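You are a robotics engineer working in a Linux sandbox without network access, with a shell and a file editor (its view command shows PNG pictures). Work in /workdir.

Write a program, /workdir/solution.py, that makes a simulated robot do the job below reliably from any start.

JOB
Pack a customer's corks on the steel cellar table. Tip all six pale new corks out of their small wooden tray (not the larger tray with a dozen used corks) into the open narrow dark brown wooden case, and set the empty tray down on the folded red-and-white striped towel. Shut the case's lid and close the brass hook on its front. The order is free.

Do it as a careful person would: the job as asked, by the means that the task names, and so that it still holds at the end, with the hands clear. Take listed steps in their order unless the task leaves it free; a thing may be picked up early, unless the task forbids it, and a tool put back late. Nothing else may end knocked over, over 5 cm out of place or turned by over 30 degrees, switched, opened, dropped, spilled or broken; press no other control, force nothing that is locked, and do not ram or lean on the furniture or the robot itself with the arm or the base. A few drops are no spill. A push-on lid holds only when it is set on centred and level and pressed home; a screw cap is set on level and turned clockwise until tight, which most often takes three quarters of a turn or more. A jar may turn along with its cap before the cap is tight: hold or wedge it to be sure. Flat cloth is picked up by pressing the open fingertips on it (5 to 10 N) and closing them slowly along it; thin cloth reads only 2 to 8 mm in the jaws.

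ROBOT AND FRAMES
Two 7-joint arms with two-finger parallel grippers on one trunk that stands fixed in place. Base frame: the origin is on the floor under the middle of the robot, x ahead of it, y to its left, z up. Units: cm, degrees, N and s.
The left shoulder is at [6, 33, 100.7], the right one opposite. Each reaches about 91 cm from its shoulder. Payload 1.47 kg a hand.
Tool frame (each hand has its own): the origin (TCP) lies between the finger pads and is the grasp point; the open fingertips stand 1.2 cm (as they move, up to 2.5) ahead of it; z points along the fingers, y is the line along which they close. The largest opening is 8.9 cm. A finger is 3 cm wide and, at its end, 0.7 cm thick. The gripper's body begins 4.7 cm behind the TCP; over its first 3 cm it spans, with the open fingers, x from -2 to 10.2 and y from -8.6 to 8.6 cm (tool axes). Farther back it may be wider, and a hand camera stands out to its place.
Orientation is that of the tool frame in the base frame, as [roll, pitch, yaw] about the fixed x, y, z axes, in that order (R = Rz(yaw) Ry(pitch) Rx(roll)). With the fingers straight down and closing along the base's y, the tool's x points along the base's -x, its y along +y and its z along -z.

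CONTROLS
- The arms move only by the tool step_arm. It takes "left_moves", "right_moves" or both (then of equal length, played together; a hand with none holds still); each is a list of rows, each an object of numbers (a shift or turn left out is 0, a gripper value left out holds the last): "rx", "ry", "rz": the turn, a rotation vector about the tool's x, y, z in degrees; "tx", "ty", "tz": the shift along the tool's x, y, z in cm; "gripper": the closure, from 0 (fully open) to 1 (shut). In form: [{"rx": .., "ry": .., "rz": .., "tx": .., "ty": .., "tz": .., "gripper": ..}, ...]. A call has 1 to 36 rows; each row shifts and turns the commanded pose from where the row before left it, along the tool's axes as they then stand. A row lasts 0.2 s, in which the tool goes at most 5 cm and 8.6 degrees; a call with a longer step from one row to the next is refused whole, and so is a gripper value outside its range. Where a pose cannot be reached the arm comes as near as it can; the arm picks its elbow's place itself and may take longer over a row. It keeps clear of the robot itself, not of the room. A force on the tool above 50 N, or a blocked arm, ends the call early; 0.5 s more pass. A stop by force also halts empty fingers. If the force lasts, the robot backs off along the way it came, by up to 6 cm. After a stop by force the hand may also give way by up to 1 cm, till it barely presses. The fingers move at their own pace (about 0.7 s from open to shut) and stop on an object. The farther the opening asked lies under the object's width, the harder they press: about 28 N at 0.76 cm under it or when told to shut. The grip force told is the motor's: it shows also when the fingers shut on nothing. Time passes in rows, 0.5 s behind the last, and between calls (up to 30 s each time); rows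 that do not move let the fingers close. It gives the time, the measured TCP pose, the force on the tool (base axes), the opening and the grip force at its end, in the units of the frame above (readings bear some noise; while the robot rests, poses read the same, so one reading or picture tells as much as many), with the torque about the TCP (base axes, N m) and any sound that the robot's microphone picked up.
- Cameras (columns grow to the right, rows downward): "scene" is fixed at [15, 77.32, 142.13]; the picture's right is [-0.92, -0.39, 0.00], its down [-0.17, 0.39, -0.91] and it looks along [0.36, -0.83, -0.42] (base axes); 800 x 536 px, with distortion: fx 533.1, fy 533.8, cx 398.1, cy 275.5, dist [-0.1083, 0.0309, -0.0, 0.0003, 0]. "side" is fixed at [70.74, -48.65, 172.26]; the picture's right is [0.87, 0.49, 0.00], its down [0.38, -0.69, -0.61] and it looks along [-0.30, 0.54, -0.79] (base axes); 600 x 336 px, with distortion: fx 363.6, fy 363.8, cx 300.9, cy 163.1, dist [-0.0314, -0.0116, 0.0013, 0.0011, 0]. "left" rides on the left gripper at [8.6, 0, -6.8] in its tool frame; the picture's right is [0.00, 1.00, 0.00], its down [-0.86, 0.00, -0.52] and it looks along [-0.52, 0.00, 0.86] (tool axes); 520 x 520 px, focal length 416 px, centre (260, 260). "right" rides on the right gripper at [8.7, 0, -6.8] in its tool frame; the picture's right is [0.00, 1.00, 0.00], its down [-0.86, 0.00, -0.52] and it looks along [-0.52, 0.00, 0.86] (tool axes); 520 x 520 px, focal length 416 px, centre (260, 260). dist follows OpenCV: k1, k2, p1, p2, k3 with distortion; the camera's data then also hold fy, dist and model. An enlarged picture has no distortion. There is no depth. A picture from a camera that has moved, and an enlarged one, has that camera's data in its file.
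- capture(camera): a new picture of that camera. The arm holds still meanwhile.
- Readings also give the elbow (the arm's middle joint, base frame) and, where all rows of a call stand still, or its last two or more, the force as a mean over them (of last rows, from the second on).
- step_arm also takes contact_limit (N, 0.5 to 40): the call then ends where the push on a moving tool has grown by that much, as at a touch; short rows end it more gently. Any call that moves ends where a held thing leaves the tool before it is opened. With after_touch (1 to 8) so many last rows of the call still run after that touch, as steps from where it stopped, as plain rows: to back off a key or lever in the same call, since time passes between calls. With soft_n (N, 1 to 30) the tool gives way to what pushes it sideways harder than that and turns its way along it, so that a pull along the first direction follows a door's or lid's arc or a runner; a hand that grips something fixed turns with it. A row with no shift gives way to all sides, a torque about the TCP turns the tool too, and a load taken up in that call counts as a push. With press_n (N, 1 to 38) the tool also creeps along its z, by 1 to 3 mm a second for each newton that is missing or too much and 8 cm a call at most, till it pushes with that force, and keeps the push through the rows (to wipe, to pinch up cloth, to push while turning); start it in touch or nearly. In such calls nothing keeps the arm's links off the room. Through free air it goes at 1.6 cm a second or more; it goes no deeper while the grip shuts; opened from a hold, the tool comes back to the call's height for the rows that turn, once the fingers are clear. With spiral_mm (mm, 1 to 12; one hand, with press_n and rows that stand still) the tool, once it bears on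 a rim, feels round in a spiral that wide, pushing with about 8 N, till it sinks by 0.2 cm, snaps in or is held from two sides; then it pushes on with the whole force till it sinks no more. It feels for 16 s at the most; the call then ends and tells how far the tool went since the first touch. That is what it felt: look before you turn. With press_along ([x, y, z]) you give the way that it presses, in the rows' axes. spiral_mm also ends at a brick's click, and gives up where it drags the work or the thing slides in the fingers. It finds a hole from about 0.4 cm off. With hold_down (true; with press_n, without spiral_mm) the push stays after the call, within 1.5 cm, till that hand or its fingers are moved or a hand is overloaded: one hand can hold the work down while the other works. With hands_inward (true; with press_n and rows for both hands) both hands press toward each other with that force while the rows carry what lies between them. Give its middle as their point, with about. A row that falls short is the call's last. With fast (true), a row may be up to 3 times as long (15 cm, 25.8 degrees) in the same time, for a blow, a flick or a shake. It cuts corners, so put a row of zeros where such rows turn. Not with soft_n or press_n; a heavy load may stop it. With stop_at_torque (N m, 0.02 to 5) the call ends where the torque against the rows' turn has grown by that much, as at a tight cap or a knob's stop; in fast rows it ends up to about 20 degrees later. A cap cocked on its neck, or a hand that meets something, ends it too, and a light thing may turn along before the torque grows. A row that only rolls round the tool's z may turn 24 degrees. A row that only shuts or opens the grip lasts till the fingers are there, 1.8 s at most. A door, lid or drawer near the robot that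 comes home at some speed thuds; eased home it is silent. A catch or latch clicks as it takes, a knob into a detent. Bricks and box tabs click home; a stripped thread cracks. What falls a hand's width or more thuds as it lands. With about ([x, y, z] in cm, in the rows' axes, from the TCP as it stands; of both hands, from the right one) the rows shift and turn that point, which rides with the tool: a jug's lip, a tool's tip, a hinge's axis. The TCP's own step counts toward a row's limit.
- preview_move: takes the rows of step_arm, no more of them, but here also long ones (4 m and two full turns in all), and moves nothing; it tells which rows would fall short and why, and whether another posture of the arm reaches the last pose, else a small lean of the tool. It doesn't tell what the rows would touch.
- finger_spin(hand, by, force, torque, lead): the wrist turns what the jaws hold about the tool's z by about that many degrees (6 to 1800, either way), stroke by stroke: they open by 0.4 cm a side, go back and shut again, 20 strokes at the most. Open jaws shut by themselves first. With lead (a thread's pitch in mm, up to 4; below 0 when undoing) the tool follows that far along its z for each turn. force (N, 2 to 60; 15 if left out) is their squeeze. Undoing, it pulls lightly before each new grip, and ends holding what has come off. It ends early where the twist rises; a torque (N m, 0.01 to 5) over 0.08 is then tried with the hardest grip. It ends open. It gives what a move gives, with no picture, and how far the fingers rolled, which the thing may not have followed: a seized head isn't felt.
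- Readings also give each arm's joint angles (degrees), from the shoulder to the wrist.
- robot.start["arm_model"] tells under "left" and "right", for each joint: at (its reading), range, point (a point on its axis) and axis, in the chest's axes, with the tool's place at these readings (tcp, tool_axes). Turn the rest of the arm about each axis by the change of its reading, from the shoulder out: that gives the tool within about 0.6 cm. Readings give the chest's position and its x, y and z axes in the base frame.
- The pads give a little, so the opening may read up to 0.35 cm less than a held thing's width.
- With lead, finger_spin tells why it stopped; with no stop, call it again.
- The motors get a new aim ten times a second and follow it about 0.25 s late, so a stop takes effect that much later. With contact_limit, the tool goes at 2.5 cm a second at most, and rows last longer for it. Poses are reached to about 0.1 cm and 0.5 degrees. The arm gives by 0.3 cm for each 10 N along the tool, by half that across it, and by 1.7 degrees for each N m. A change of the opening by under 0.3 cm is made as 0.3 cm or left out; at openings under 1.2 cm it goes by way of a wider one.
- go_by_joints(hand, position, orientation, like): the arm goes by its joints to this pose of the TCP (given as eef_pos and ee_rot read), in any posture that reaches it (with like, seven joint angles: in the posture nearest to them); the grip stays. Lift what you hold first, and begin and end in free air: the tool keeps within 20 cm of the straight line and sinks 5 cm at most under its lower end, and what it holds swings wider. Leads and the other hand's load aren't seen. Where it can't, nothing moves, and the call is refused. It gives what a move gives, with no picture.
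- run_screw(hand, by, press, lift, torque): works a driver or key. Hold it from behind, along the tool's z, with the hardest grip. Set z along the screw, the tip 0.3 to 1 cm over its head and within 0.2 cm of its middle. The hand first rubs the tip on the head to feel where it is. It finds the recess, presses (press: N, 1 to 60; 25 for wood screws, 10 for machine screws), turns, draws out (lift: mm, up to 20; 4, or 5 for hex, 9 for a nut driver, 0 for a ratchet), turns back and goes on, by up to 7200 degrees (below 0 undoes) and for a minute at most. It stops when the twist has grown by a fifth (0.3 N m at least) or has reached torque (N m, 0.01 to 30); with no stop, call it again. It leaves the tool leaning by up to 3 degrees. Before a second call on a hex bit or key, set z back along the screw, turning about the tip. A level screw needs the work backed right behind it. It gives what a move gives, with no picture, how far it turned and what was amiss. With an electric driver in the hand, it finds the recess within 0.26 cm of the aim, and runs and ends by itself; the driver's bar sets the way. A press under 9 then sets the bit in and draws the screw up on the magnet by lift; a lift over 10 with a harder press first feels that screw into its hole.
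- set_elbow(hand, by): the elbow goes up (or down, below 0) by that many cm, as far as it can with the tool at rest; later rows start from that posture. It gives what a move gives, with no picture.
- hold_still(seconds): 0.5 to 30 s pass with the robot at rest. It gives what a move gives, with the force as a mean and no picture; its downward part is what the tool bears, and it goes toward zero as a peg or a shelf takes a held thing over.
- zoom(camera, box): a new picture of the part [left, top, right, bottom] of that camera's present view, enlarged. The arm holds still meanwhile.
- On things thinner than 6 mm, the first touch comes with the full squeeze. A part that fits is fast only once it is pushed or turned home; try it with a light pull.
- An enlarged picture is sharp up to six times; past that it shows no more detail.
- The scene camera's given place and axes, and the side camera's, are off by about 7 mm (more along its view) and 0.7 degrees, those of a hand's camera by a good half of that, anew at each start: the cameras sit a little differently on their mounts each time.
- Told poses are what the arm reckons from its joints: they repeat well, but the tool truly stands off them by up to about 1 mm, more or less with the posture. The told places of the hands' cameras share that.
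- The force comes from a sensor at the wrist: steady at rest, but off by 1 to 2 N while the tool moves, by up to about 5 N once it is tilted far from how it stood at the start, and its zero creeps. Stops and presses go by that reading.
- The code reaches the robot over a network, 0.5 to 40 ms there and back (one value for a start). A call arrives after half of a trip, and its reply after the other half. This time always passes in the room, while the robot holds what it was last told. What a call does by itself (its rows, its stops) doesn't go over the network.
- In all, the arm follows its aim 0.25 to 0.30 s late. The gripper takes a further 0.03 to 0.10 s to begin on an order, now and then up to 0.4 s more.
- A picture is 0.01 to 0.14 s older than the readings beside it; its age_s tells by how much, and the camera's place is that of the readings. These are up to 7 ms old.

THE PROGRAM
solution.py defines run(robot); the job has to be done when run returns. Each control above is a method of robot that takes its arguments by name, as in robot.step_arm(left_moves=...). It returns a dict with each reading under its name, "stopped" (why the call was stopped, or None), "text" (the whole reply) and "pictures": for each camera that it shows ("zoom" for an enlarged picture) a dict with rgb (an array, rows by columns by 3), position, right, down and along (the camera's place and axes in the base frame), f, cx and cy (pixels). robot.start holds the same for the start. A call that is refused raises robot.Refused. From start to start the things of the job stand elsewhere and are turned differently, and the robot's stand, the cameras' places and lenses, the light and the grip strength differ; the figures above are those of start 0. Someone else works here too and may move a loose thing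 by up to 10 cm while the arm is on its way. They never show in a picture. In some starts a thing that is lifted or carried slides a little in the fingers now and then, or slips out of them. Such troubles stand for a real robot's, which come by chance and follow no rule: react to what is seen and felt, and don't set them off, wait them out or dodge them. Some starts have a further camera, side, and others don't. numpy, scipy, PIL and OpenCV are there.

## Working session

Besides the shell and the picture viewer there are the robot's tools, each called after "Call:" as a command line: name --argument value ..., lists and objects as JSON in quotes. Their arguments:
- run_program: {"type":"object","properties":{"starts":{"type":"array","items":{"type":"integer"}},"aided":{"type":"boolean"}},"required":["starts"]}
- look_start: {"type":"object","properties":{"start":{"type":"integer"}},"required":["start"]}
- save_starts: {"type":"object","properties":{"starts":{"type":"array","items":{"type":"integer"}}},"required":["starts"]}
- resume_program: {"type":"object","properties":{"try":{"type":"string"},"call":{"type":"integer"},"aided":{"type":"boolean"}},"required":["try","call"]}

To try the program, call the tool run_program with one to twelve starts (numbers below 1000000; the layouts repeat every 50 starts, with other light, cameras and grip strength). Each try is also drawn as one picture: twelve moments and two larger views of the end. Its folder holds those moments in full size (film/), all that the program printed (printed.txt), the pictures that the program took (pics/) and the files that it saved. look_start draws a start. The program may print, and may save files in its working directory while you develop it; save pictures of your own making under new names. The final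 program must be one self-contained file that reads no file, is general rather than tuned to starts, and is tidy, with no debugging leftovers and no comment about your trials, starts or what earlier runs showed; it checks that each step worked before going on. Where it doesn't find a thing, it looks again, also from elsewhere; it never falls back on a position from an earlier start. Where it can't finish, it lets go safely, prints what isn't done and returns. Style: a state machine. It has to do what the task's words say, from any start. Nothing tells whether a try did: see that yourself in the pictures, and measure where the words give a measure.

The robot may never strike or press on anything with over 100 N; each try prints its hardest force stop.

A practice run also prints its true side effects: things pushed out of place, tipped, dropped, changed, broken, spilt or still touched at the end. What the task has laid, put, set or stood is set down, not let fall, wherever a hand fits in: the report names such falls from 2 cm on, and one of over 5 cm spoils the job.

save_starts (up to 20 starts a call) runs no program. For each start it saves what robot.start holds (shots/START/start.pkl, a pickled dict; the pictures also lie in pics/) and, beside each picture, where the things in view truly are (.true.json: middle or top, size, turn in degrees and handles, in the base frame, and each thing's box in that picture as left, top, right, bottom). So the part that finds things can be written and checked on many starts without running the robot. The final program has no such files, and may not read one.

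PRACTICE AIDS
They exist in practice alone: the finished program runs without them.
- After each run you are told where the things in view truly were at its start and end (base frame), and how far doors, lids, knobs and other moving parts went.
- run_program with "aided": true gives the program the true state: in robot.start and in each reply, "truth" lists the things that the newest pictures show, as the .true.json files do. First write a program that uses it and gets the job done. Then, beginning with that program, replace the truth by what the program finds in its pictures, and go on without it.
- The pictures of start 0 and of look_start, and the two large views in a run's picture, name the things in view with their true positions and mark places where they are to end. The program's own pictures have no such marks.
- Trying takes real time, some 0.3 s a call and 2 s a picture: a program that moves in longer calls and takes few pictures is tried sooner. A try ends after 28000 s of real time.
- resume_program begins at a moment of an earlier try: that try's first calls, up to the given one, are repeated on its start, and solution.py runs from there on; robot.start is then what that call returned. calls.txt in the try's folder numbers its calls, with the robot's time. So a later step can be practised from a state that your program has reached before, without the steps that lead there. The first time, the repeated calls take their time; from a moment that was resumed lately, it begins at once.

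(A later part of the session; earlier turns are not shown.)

Call:
run_program --starts '[30,31,32,33,34,35,36,37,38,39]'

```text
start 30: the program ran to its end; ended at 201 s after 106 calls; force stops 0; side effects: none; picture: runs/029_start30/film.png
truly, at the start (base frame, cm): cork tray middle [64.1, -19.0, 89.1], turned 180.0 degrees; presentation case middle [64.1, 3.0, 91.7], turned -90.0 degrees; new cork middle [68.6, -16.2, 90.8], turned 130.0 degrees; new cork middle [64.1, -16.2, 90.8], turned -177.0 degrees; new cork middle [59.6, -16.2, 90.8], turned -124.0 degrees; new cork middle [68.6, -21.8, 90.8], turned 165.0 degrees; new cork middle [64.1, -21.8, 90.8], turned -99.0 degrees; new cork middle [59.6, -21.8, 90.8], turned 35.0 degrees; folded tea towel middle [64.1, 25.0, 88.8], turned 90.0 degrees; sommelier case lid middle [72.1, 2.9, 100.9], turned to 105.0 degrees (shut 0.0, open 105.0); sommelier case hook middle [57.6, 4.6, 92.6], turned to 70.0 degrees (shut 0.0, open 70.0)
truly, at the end (base frame, cm): cork tray middle [63.5, 25.3, 90.8], turned -90.0 degrees; presentation case middle [64.2, 2.6, 91.7], turned -89.0 degrees; new cork middle [65.9, 6.8, 89.8], turned -90.0 degrees; new cork middle [67.5, 3.0, 89.9], turned -176.0 degrees; new cork middle [65.4, 1.1, 90.8], turned 152.0 degrees; new cork middle [63.9, 3.6, 89.8], turned 111.0 degrees; new cork middle [65.6, 10.2, 89.8], turned -84.0 degrees; new cork middle [66.4, -2.3, 89.8], turned 93.0 degrees; folded tea towel middle [64.1, 25.0, 88.8], turned 90.0 degrees; sommelier case lid middle [64.1, 2.5, 96.3], turned to -0.0 degrees (shut 0.0, open 105.0); sommelier case hook middle [57.6, 2.9, 94.1], turned to 0.0 degrees (shut 0.0, open 70.0)
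truly, parts that move: sommelier case lid turns from 0 (shut) to 105 (open) degrees: 105 at the start, -0 to 105 on the way, -0 at the end; sommelier case hook turns from 0 (shut) to 70 (open) degrees: 70 at the start, -0 to 70 on the way, 0 at the end; cork mill front roller turns from 0 (shut) to 360 (open) degrees: 0 at the start, 0 to 0 on the way, 0 at the end; cork mill drawer slides from 0 (shut) to 120 (open) mm: 0 at the start, 0 to 0 on the way, 0 at the end; cork mill rear roller turns from 0 (shut) to 360 (open) degrees: 0 at the start, 0 to 0 on the way, 0 at the end; cork mill crank turns from 0 (shut) to 360 (open) degrees: 0 at the start, 0 to 0 on the way, 0 at the end; haze meter power switch turns from 0 (shut) to 70 (open) degrees: 0 at the start, 0 to 0 on the way, 0 at the end
carry: the right hand lost its hold
Done: tip the corks into the case
Done: set the tray down on the towel
Done: shut the lid
Done: close the hook

start 31: the program ran to its end; ended at 164 s after 79 calls; force stops 0; side effects: none; picture: runs/029_start31/film.png
truly, at the start (base frame, cm): cork tray middle [70.1, -31.5, 89.1], turned -13.0 degrees; presentation case middle [64.0, -8.3, 91.7], turned -90.0 degrees; new cork middle [65.1, -33.3, 90.8], turned -63.0 degrees; new cork middle [69.5, -34.2, 90.8], turned -10.0 degrees; new cork middle [73.9, -35.2, 90.8], turned 43.0 degrees; new cork middle [66.3, -27.8, 90.8], turned -28.0 degrees; new cork middle [70.7, -28.8, 90.8], turned 69.0 degrees; new cork middle [75.1, -29.7, 90.8], turned -158.0 degrees; folded tea towel middle [64.3, 20.7, 88.8], turned 141.0 degrees; sommelier case lid middle [72.0, -8.4, 100.9], turned to 105.0 degrees (shut 0.0, open 105.0); sommelier case hook middle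 [57.5, -6.7, 92.6], turned to 70.0 degrees (shut 0.0, open 70.0)
truly, at the end (base frame, cm): cork tray middle [63.7, 21.2, 90.8], turned 90.0 degrees; presentation case middle [64.0, -9.0, 91.7], turned -88.0 degrees; new cork middle [64.6, -14.2, 90.9], turned -163.0 degrees; new cork middle [65.7, -10.3, 89.8], turned 99.0 degrees; new cork middle [66.3, -7.8, 89.8], turned 98.0 degrees; new cork middle [67.9, -16.4, 89.8], turned -178.0 degrees; new cork middle [65.7, -2.2, 89.8], turned 122.0 degrees; new cork middle [65.3, 0.7, 89.8], turned -64.0 degrees; folded tea towel middle [64.3, 20.7, 88.8], turned 141.0 degrees; sommelier case lid middle [64.0, -9.0, 96.3], turned to -0.0 degrees (shut 0.0, open 105.0); sommelier case hook middle [57.5, -8.7, 94.1], turned to 0.0 degrees (shut 0.0, open 70.0)
truly, parts that move: sommelier case lid turns from 0 (shut) to 105 (open) degrees: 105 at the start, -0 to 105 on the way, -0 at the end; sommelier case hook turns from 0 (shut) to 70 (open) degrees: 70 at the start, -0 to 70 on the way, 0 at the end; cork mill front roller turns from 0 (shut) to 360 (open) degrees: 0 at the start, 0 to 0 on the way, 0 at the end; haze meter door turns from 0 (shut) to 110 (open) degrees: 0 at the start, 0 to 0 on the way, 0 at the end; cork mill rear roller turns from 0 (shut) to 360 (open) degrees: 0 at the start, 0 to 0 on the way, 0 at the end; cork mill drawer slides from 0 (shut) to 120 (open) mm: 0 at the start, 0 to 0 on the way, 0 at the end; cork mill crank turns from 0 (shut) to 360 (open) degrees: 0 at the start, 0 to 0 on the way, 0 at the end
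Done: tip the corks into the case
Done: set the tray down on the towel
Done: shut the lid
Done: close the hook

start 32: the program ran to its end; ended at 260 s after 140 calls; force stops 0; side effects: none; picture: runs/029_start32/film.png
truly, at the start (base frame, cm): cork tray middle [46.2, -29.6, 89.1], turned -173.0 degrees; presentation case middle [58.1, -7.0, 91.7], turned -90.0 degrees; new cork middle [50.3, -26.2, 90.8], turned 137.0 degrees; new cork middle [45.9, -26.8, 90.8], turned -170.0 degrees; new cork middle [41.4, -27.4, 90.8], turned -117.0 degrees; new cork middle [51.0, -31.8, 90.8], turned 172.0 degrees; new cork middle [46.6, -32.4, 90.8], turned -91.0 degrees; new cork middle [42.1, -32.9, 90.8], turned 42.0 degrees; folded tea towel middle [45.1, 17.1, 88.8], turned -1.0 degrees; sommelier case lid middle [66.1, -7.0, 100.9], turned to 105.0 degrees (shut 0.0, open 105.0); sommelier case hook middle [51.6, -5.4, 92.6], turned to 70.0 degrees (shut 0.0, open 70.0); measuring jug middle [54.6, -47.9, 95.2], turned -90.0 degrees
truly, at the end (base frame, cm): cork tray middle [44.7, 17.5, 90.8], turned -90.0 degrees; presentation case middle [58.3, -7.7, 91.7], turned -88.0 degrees; new cork middle [58.4, 1.9, 89.8], turned -62.0 degrees; new cork middle [59.3, -0.5, 89.8], turned -65.0 degrees; new cork middle [55.0, -4.1, 89.8], turned 6.0 degrees; new cork middle [60.6, -3.5, 89.8], turned -85.0 degrees; new cork middle [60.8, -8.1, 89.8], turned -90.0 degrees; new cork middle [60.2, -10.6, 89.8], turned 87.0 degrees; folded tea towel middle [45.1, 17.1, 88.8], turned -1.0 degrees; sommelier case lid middle [58.2, -7.7, 96.3], turned to -0.0 degrees (shut 0.0, open 105.0); sommelier case hook middle [51.7, -7.4, 94.1],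 turned to 0.0 degrees (shut 0.0, open 70.0)
truly, parts that move: sommelier case lid turns from 0 (shut) to 105 (open) degrees: 105 at the start, -0 to 105 on the way, -0 at the end; sommelier case hook turns from 0 (shut) to 70 (open) degrees: 70 at the start, -0 to 70 on the way, 0 at the end; cork mill front roller turns from 0 (shut) to 360 (open) degrees: 0 at the start, 0 to 0 on the way, 0 at the end; cork mill drawer slides from 0 (shut) to 120 (open) mm: 0 at the start, 0 to 0 on the way, 0 at the end; cork mill rear roller turns from 0 (shut) to 360 (open) degrees: 0 at the start, 0 to 0 on the way, 0 at the end
carry: the right hand lost its hold
carry: the right hand lost its hold
Only 5 corks can be told apart in the case; the table is searched for others.
Done: tip the corks into the case
Done: set the tray down on the towel
Done: shut the lid
Done: close the hook

start 33: the program ran to its end; ended at 149 s after 75 calls; force stops 0; side effects: none; picture: runs/029_start33/film.png
truly, at the start (base frame, cm): cork tray middle [62.3, -19.2, 89.1], turned 168.0 degrees; presentation case middle [56.5, 3.0, 91.7], turned -90.0 degrees; new cork middle [67.3, -17.4, 90.8], turned 118.0 degrees; new cork middle [62.9, -16.5, 90.8], turned 171.0 degrees; new cork middle [58.5, -15.5, 90.8], turned -136.0 degrees; new cork middle [66.1, -22.9, 90.8], turned 153.0 degrees; new cork middle [61.7, -21.9, 90.8], turned -111.0 degrees; new cork middle [57.3, -21.0, 90.8], turned 22.0 degrees; folded tea towel middle [56.5, 25.0, 88.8], turned 90.0 degrees; sommelier case lid middle [64.5, 2.9, 100.9], turned to 105.0 degrees (shut 0.0, open 105.0); sommelier case hook middle [50.0, 4.6, 92.6], turned to 70.0 degrees (shut 0.0, open 70.0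)
truly, at the end (base frame, cm): cork tray middle [56.5, 25.3, 90.8], turned -90.0 degrees; presentation case middle [56.5, 2.6, 91.7], turned -89.0 degrees; new cork middle [59.5, 8.6, 89.8], turned 1.0 degrees; new cork middle [59.9, 3.1, 90.9], turned -85.0 degrees; new cork middle [58.4, 0.4, 89.8], turned -84.0 degrees; new cork middle [54.4, 12.7, 89.9], turned 103.0 degrees; new cork middle [56.5, 2.7, 89.8], turned -77.0 degrees; new cork middle [58.6, -2.0, 89.8], turned 96.0 degrees; folded tea towel middle [56.5, 25.0, 88.8], turned 90.0 degrees; sommelier case lid middle [56.4, 2.5, 96.3], turned to -0.0 degrees (shut 0.0, open 105.0); sommelier case hook middle [50.0, 2.9, 94.1], turned to 0.0 degrees (shut 0.0, open 70.0); used cork middle [83.0, 21.0, 90.8], turned -22.0 degrees
truly, parts that move: sommelier case lid turns from 0 (shut) to 105 (open) degrees: 105 at the start, -0 to 105 on the way, -0 at the end; sommelier case hook turns from 0 (shut) to 70 (open) degrees: 70 at the start, -0 to 70 on the way, 0 at the end; cork mill drawer slides from 0 (shut) to 120 (open) mm: 0 at the start, 0 to 0 on the way, 0 at the end; cork mill front roller turns from 0 (shut) to 360 (open) degrees: 0 at the start, 0 to 0 on the way, 0 at the end
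Done: tip the corks into the case
Done: set the tray down on the towel
Done: shut the lid
Done: close the hook

start 34: the program ran to its end; ended at 150 s after 76 calls; force stops 0; side effects: none; picture: runs/029_start34/film.png
truly, at the start (base frame, cm): cork tray middle [49.8, -20.3, 89.1], turned 175.0 degrees; presentation case middle [60.0, 3.0, 91.7], turned -90.0 degrees; new cork middle [54.5, -17.9, 90.8], turned 125.0 degrees; new cork middle [50.0, -17.5, 90.8], turned 178.0 degrees; new cork middle [45.6, -17.1, 90.8], turned -129.0 degrees; new cork middle [54.0, -23.5, 90.8], turned 160.0 degrees; new cork middle [49.6, -23.1, 90.8], turned -103.0 degrees; new cork middle [45.1, -22.7, 90.8], turned 30.0 degrees; folded tea towel middle [56.2, 27.6, 88.8], turned -107.0 degrees; sommelier case lid middle [68.0, 2.9, 100.9], turned to 105.0 degrees (shut 0.0, open 105.0); sommelier case hook middle [53.5, 4.6, 92.6], turned to 70.0 degrees (shut 0.0, open 70.0); measuring jug middle [56.5, -38.0, 95.2], turned -90.0 degrees
truly, at the end (base frame, cm): cork tray middle [56.0, 27.8, 90.8], turned -90.0 degrees; presentation case middle [60.0, 2.3, 91.7], turned -88.0 degrees; new cork middle [60.1, 12.9, 89.9], turned 92.0 degrees; new cork middle [62.6, 6.5, 89.8], turned -25.0 degrees; new cork middle [61.7, -2.7, 90.9], turned -153.0 degrees; new cork middle [57.5, 9.4, 89.8], turned -9.0 degrees; new cork middle [61.8, 10.3, 89.8], turned 96.0 degrees; new cork middle [61.6, 0.4, 89.8], turned -64.0 degrees; folded tea towel middle [56.2, 27.6, 88.8], turned -107.0 degrees; sommelier case lid middle [60.0, 2.2, 96.3], turned to -0.0 degrees (shut 0.0, open 105.0); sommelier case hook middle [53.5, 2.6, 94.1], turned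 to 0.0 degrees (shut 0.0, open 70.0)
truly, parts that move: sommelier case lid turns from 0 (shut) to 105 (open) degrees: 105 at the start, -0 to 105 on the way, -0 at the end; sommelier case hook turns from 0 (shut) to 70 (open) degrees: 70 at the start, -0 to 70 on the way, 0 at the end; cork mill front roller turns from 0 (shut) to 360 (open) degrees: 0 at the start, 0 to 0 on the way, 0 at the end; cork mill drawer slides from 0 (shut) to 120 (open) mm: 0 at the start, 0 to 0 on the way, 0 at the end; cork mill rear roller turns from 0 (shut) to 360 (open) degrees: 0 at the start, 0 to 0 on the way, 0 at the end; cork mill crank turns from 0 (shut) to 360 (open) degrees: 0 at the start, 0 to 0 on the way, 0 at the end
Done: tip the corks into the case
Done: set the tray down on the towel
Done: shut the lid
Done: close the hook

start 35: the program ran to its end; ended at 179 s after 96 calls; force stops 0; side effects: none; picture: runs/029_start35/film.png
truly, at the start (base frame, cm): cork tray middle [47.7, -31.1, 89.1], turned 88.0 degrees; presentation case middle [65.7, -2.0, 91.7], turned -90.0 degrees; new cork middle [50.4, -35.7, 90.8], turned 38.0 degrees; new cork middle [50.5, -31.2, 90.8], turned 91.0 degrees; new cork middle [50.6, -26.7, 90.8], turned 144.0 degrees; new cork middle [44.8, -35.5, 90.8], turned 73.0 degrees; new cork middle [44.9, -31.0, 90.8], turned 170.0 degrees; new cork middle [45.0, -26.5, 90.8], turned -57.0 degrees; folded tea towel middle [61.9, 21.7, 88.8], turned -84.0 degrees; sommelier case lid middle [73.7, -2.0, 100.9], turned to 105.0 degrees (shut 0.0, open 105.0); sommelier case hook middle [59.2, -0.4, 92.6], turned to 70.0 degrees (shut 0.0, open 70.0)
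truly, at the end (base frame, cm): cork tray middle [61.7, 21.8, 90.8], turned 90.0 degrees; presentation case middle [65.7, -2.2, 91.7], turned -89.0 degrees; new cork middle [65.1, -3.1, 89.8], turned -35.0 degrees; new cork middle [67.7, -5.8, 89.8], turned -142.0 degrees; new cork middle [63.2, 1.3, 90.9], turned 47.0 degrees; new cork middle [65.9, -9.4, 89.8], turned 92.0 degrees; new cork middle [67.7, 1.4, 89.8], turned 16.0 degrees; new cork middle [63.2, 4.6, 89.8], turned -79.0 degrees; folded tea towel middle [61.9, 21.7, 88.8], turned -84.0 degrees; sommelier case lid middle [65.7, -2.2, 96.3], turned to -0.0 degrees (shut 0.0, open 105.0); sommelier case hook middle [59.2, -1.8, 94.1], turned to 0.0 degrees (shut 0.0, open 70.0)
truly, parts that move: sommelier case lid turns from 0 (shut) to 105 (open) degrees: 105 at the start, -0 to 105 on the way, -0 at the end; sommelier case hook turns from 0 (shut) to 70 (open) degrees: 70 at the start, -0 to 70 on the way, 0 at the end; cork mill drawer slides from 0 (shut) to 120 (open) mm: 0 at the start, 0 to 0 on the way, 0 at the end; cork mill rear roller turns from 0 (shut) to 360 (open) degrees: 0 at the start, 0 to 0 on the way, 0 at the end; cork mill crank turns from 0 (shut) to 360 (open) degrees: 0 at the start, 0 to 0 on the way, 0 at the end; haze meter power switch turns from 0 (shut) to 70 (open) degrees: 0 at the start, 0 to 0 on the way, 0 at the end
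Only 5 corks can be told apart in the case; the table is searched for others.
Done: tip the corks into the case
Done: set the tray down on the towel
Done: shut the lid
Done: close the hook

start 36: the program ran to its end; ended at 163 s after 82 calls; force stops 0; side effects: none; picture: runs/029_start36/film.png
truly, at the start (base frame, cm): cork tray middle [59.6, -25.3, 89.1], turned 7.0 degrees; presentation case middle [50.9, -2.0, 91.7], turned -90.0 degrees; new cork middle [55.5, -28.6, 90.8], turned -43.0 degrees; new cork middle [59.9, -28.1, 90.8], turned 9.0 degrees; new cork middle [64.4, -27.5, 90.8], turned 63.0 degrees; new cork middle [54.8, -23.1, 90.8], turned -8.0 degrees; new cork middle [59.3, -22.5, 90.8], turned 88.0 degrees; new cork middle [63.7, -22.0, 90.8], turned -139.0 degrees; folded tea towel middle [50.9, 20.0, 88.8], turned 90.0 degrees; sommelier case lid middle [58.9, -2.1, 100.9], turned to 105.0 degrees (shut 0.0, open 105.0); sommelier case hook middle [44.4, -0.4, 92.6], turned to 70.0 degrees (shut 0.0, open 70.0)
truly, at the end (base frame, cm): cork tray middle [50.5, 20.1, 90.8], turned 90.0 degrees; presentation case middle [50.9, -2.2, 91.7], turned -89.0 degrees; new cork middle [53.5, -6.2, 91.4], turned 139.0 degrees; new cork middle [52.2, -7.7, 89.8], turned -104.0 degrees; new cork middle [52.3, 2.7, 89.8], turned 109.0 degrees; new cork middle [53.5, -10.7, 90.9], turned -13.0 degrees; new cork middle [53.4, -3.0, 89.8], turned 92.0 degrees; new cork middle [53.3, -0.3, 89.9], turned 85.0 degrees; folded tea towel middle [50.9, 20.0, 88.8], turned 90.0 degrees; sommelier case lid middle [50.8, -2.3, 96.3], turned to -0.0 degrees (shut 0.0, open 105.0); sommelier case hook middle [44.4, -1.8, 94.1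], turned to 0.0 degrees (shut 0.0, open 70.0); used cork middle [77.4, 16.0, 90.8], turned -22.0 degrees
truly, parts that move: sommelier case lid turns from 0 (shut) to 105 (open) degrees: 105 at the start, -0 to 105 on the way, -0 at the end; sommelier case hook turns from 0 (shut) to 70 (open) degrees: 70 at the start, -0 to 70 on the way, 0 at the end; cork mill drawer slides from 0 (shut) to 120 (open) mm: 0 at the start, 0 to 0 on the way, 0 at the end; cork mill front roller turns from 0 (shut) to 360 (open) degrees: 0 at the start, 0 to 0 on the way, 0 at the end; cork mill rear roller turns from 0 (shut) to 360 (open) degrees: 0 at the start, 0 to 0 on the way, 0 at the end; haze meter power switch turns from 0 (shut) to 70 (open) degrees: 0 at the start, 0 to 0 on the way, 0 at the end
Only 5 corks can be told apart in the case; the table is searched for others.
Done: tip the corks into the case
Done: set the tray down on the towel
Done: shut the lid
Done: close the hook

start 37: the program ran to its end; ended at 164 s after 83 calls; force stops 0; side effects: none; picture: runs/029_start37/film.png
truly, at the start (base frame, cm): cork tray middle [57.7, -19.0, 89.1], turned 180.0 degrees; presentation case middle [57.7, 3.0, 91.7], turned -90.0 degrees; new cork middle [62.2, -16.2, 90.8], turned 130.0 degrees; new cork middle [57.7, -16.2, 90.8], turned -177.0 degrees; new cork middle [53.2, -16.2, 90.8], turned -124.0 degrees; new cork middle [62.2, -21.8, 90.8], turned 165.0 degrees; new cork middle [57.7, -21.8, 90.8], turned -99.0 degrees; new cork middle [53.2, -21.8, 90.8], turned 35.0 degrees; folded tea towel middle [57.6, 27.7, 88.8], turned 107.0 degrees; sommelier case lid middle [65.7, 2.9, 100.9], turned to 105.0 degrees (shut 0.0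, open 105.0); sommelier case hook middle [51.2, 4.6, 92.6], turned to 70.0 degrees (shut 0.0, open 70.0)
truly, at the end (base frame, cm): cork tray middle [57.3, 28.4, 90.8], turned -90.0 degrees; presentation case middle [57.7, 2.5, 91.7], turned -89.0 degrees; new cork middle [59.9, 5.2, 89.8], turned -115.0 degrees; new cork middle [61.2, -7.1, 91.2], turned -70.0 degrees; new cork middle [58.9, 1.6, 89.8], turned -155.0 degrees; new cork middle [60.1, -2.1, 89.9], turned -93.0 degrees; new cork middle [55.5, -3.3, 89.8], turned 149.0 degrees; new cork middle [57.3, -7.1, 89.8], turned -60.0 degrees; folded tea towel middle [57.6, 27.7, 88.8], turned 107.0 degrees; sommelier case lid middle [57.6, 2.4, 96.3], turned to -0.0 degrees (shut 0.0, open 105.0); sommelier case hook middle [51.2, 2.8, 94.1], turned to 0.0 degrees (shut 0.0, open 70.0)
truly, parts that move: sommelier case lid turns from 0 (shut) to 105 (open) degrees: 105 at the start, -0 to 105 on the way, -0 at the end; sommelier case hook turns from 0 (shut) to 70 (open) degrees: 70 at the start, -0 to 70 on the way, 0 at the end; cork mill front roller turns from 0 (shut) to 360 (open) degrees: 0 at the start, 0 to 0 on the way, 0 at the end; cork mill drawer slides from 0 (shut) to 120 (open) mm: 0 at the start, 0 to 0 on the way, 0 at the end; cork mill rear roller turns from 0 (shut) to 360 (open) degrees: 0 at the start, 0 to 0 on the way, 0 at the end; cork mill crank turns from 0 (shut) to 360 (open) degrees: 0 at the start, 0 to 0 on the way, 0 at the end
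Only 5 corks can be told apart in the case; the table is searched for others.
Done: tip the corks into the case
Done: set the tray down on the towel
Done: shut the lid
Done: close the hook

start 38: the program ran to its end; ended at 146 s after 75 calls; force stops 0; side effects: none; picture: runs/029_start38/film.png
truly, at the start (base frame, cm): cork tray middle [55.6, -29.2, 89.1], turned -176.0 degrees; presentation case middle [59.0, -6.9, 91.7], turned -90.0 degrees; new cork middle [59.9, -26.1, 90.8], turned 134.0 degrees; new cork middle [55.4, -26.4, 90.8], turned -174.0 degrees; new cork middle [50.9, -26.7, 90.8], turned -120.0 degrees; new cork middle [60.3, -31.7, 90.8], turned 169.0 degrees; new cork middle [55.8, -32.0, 90.8], turned -95.0 degrees; new cork middle [51.3, -32.3, 90.8], turned 38.0 degrees; folded tea towel middle [56.6, 20.8, 88.8], turned 36.0 degrees; sommelier case lid middle [67.0, -6.9, 100.9], turned to 105.0 degrees (shut 0.0, open 105.0); sommelier case hook middle [52.5, -5.3, 92.6], turned to 70.0 degrees (shut 0.0, open 70.0); measuring jug middle [55.5, -47.8, 95.2], turned -90.0 degrees
truly, at the end (base frame, cm): cork tray middle [55.9, 20.3, 90.8], turned -90.0 degrees; presentation case middle [59.0, -7.1, 91.7], turned -89.0 degrees; new cork middle [59.4, 1.4, 89.8], turned -49.0 degrees; new cork middle [61.7, 1.1, 91.3], turned -24.0 degrees; new cork middle [55.5, -4.6, 89.9], turned 6.0 degrees; new cork middle [61.5, -2.2, 89.9], turned -91.0 degrees; new cork middle [60.9, -5.3, 89.8], turned -86.0 degrees; new cork middle [61.5, -11.9, 89.8], turned 90.0 degrees; folded tea towel middle [56.6, 20.8, 88.8], turned 36.0 degrees; sommelier case lid middle [58.9, -7.2, 96.3], turned to -0.0 degrees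 (shut 0.0, open 105.0); sommelier case hook middle [52.5, -6.7, 94.1], turned to 0.0 degrees (shut 0.0, open 70.0)
truly, parts that move: sommelier case lid turns from 0 (shut) to 105 (open) degrees: 105 at the start, -0 to 105 on the way, -0 at the end; sommelier case hook turns from 0 (shut) to 70 (open) degrees: 70 at the start, -0 to 70 on the way, 0 at the end; cork mill drawer slides from 0 (shut) to 120 (open) mm: 0 at the start, 0 to 0 on the way, 0 at the end; cork mill crank turns from 0 (shut) to 360 (open) degrees: 0 at the start, 0 to 0 on the way, 0 at the end
Done: tip the corks into the case
Done: set the tray down on the towel
Done: shut the lid
Done: close the hook

start 39: the program ran to its end; ended at 148 s after 75 calls; force stops 0; side effects: none; picture: runs/029_start39/film.png
truly, at the start (base frame, cm): cork tray middle [53.1, -30.0, 89.1], turned -2.0 degrees; presentation case middle [59.0, -8.7, 91.7], turned -90.0 degrees; new cork middle [48.5, -32.6, 90.8], turned -52.0 degrees; new cork middle [53.0, -32.8, 90.8], turned 1.0 degrees; new cork middle [57.5, -32.9, 90.8], turned 54.0 degrees; new cork middle [48.7, -27.0, 90.8], turned -17.0 degrees; new cork middle [53.2, -27.2, 90.8], turned 80.0 degrees; new cork middle [57.7, -27.3, 90.8], turned -147.0 degrees; folded tea towel middle [57.0, 19.9, 88.8], turned -76.0 degrees; sommelier case lid middle [67.0, -8.7, 100.9], turned to 105.0 degrees (shut 0.0, open 105.0); sommelier case hook middle [52.5, -7.1, 92.6], turned to 70.0 degrees (shut 0.0, open 70.0)
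truly, at the end (base frame, cm): cork tray middle [56.7, 19.9, 90.8], turned 90.0 degrees; presentation case middle [59.1, -9.1, 91.7], turned -89.0 degrees; new cork middle [61.2, -14.5, 89.9], turned 90.0 degrees; new cork middle [60.7, -10.6, 89.8], turned 95.0 degrees; new cork middle [60.2, -3.8, 89.8], turned -35.0 degrees; new cork middle [60.9, -12.6, 91.1], turned 91.0 degrees; new cork middle [62.9, -18.5, 89.8], turned -179.0 degrees; new cork middle [62.7, -7.3, 90.8], turned 139.0 degrees; folded tea towel middle [57.0, 19.9, 88.8], turned -76.0 degrees; sommelier case lid middle [59.0, -9.1, 96.3], turned to -0.0 degrees (shut 0.0, open 105.0); sommelier case hook middle [52.6, -8.7, 94.1], turned to 0.0 degrees (shut 0.0, open 70.0)
truly, parts that move: sommelier case lid turns from 0 (shut) to 105 (open) degrees: 105 at the start, -0 to 105 on the way, -0 at the end; sommelier case hook turns from 0 (shut) to 70 (open) degrees: 70 at the start, -0 to 70 on the way, 0 at the end; cork mill drawer slides from 0 (shut) to 120 (open) mm: 0 at the start, 0 to 0 on the way, 0 at the end; cork mill front roller turns from 0 (shut) to 360 (open) degrees: 0 at the start, 0 to 0 on the way, 0 at the end; cork mill crank turns from 0 (shut) to 360 (open) degrees: 0 at the start, 0 to 0 on the way, 0 at the end; cork mill rear roller turns from 0 (shut) to 360 (open) degrees: 0 at the start, 0 to 0 on the way, 0 at the end
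Done: tip the corks into the case
Done: set the tray down on the towel
Done: shut the lid
Done: close the hook
```

View /workdir/runs/029_start32/film.png

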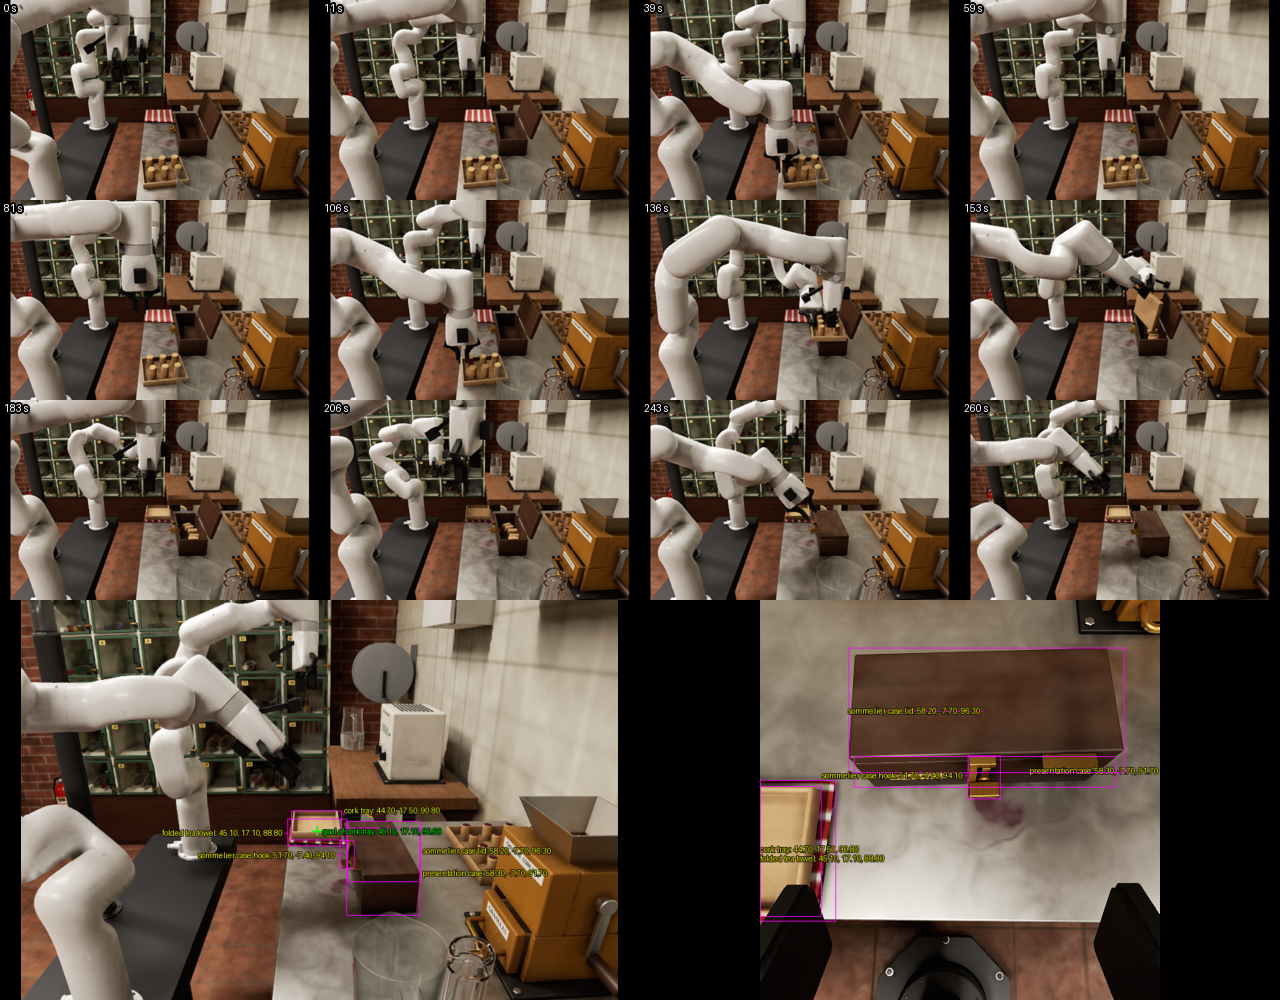

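View /workdir/runs/029_start30/film.png

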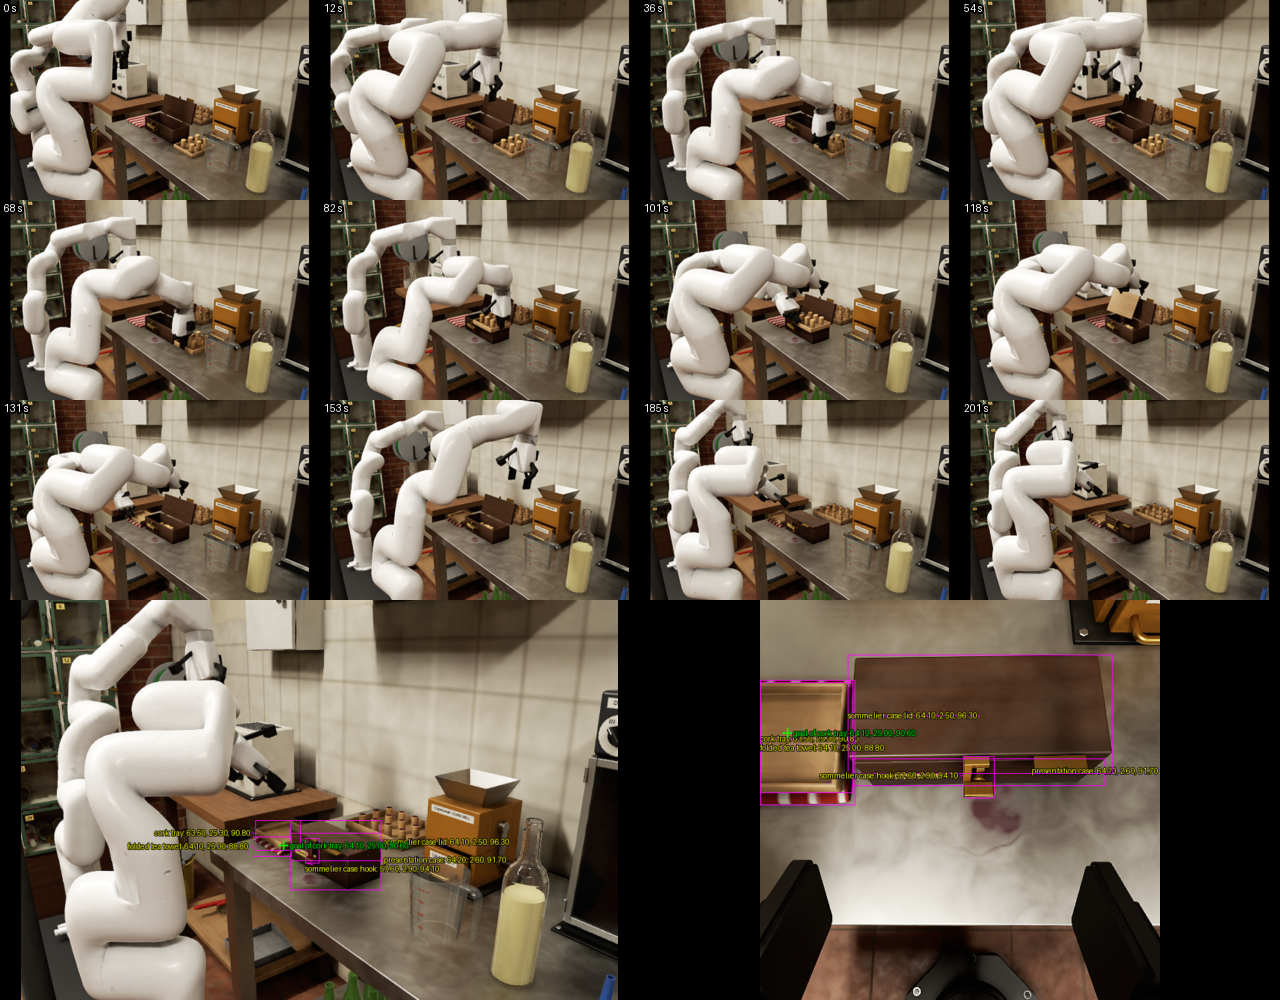

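```bash
cd /workdir && ls runs/029_start32 runs/029_start32/pics | head -70 | tr '\n' ' '; grep -l "lost its hold" runs/0*/printed.txt | wc -l; for f in $(grep -l "lost its hold" runs/0*/printed.txt); do d=$(dirname $f); if ! grep -q DROP $d/debug.txt 2>/dev/null; then echo $d $(grep "lost its" $f | cut -d: -f1,2 | tr '\n' ';') $(grep -c "Not done" $f); fi; done
```

```text
runs/029_start32: calls.txt film film.png pics printed.txt solution.py  runs/029_start32/pics: 000_left.json 000_left.png 000_right.json 000_right.png 000_scene.json 000_scene.png 000_side.json 000_side.png 003_right.json 003_right.png 006_right.json 006_right.png 008_left.json 008_left.png 010_left.json 010_left.png 014_right.json 014_right.png 015_left.json 015_left.png 019_right.json 019_right.png 022_right.json 022_right.png 026_left.json 026_left.png 035_right.json 035_right.png 036_left.json 036_left.png 040_right.json 040_right.png 043_right.json 043_right.png 047_left.json 047_left.png 056_right.json 056_right.png 057_left.json 057_left.png 061_right.json 061_right.png 064_right.json 064_right.png 068_left.json 068_left.png 073_left.json 073_left.png 078_left.json 078_left.png 080_left.json 080_left.png 089_left.json 089_left.png 092_right.json 092_right.png 102_left.json 102_left.png 109_left.json 109_left.png 111_right.json 19
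runs/020_start59 carry: the right hand lost its hold; 0
runs/025_start71 carry: the right hand lost its hold;carry: the right hand lost its hold; 0
runs/028_start105 carry: the right hand lost its hold; 0
runs/029_start30 carry: the right hand lost its hold; 0
runs/029_start32 carry: the right hand lost its hold;carry: the right hand lost its hold; 0
```

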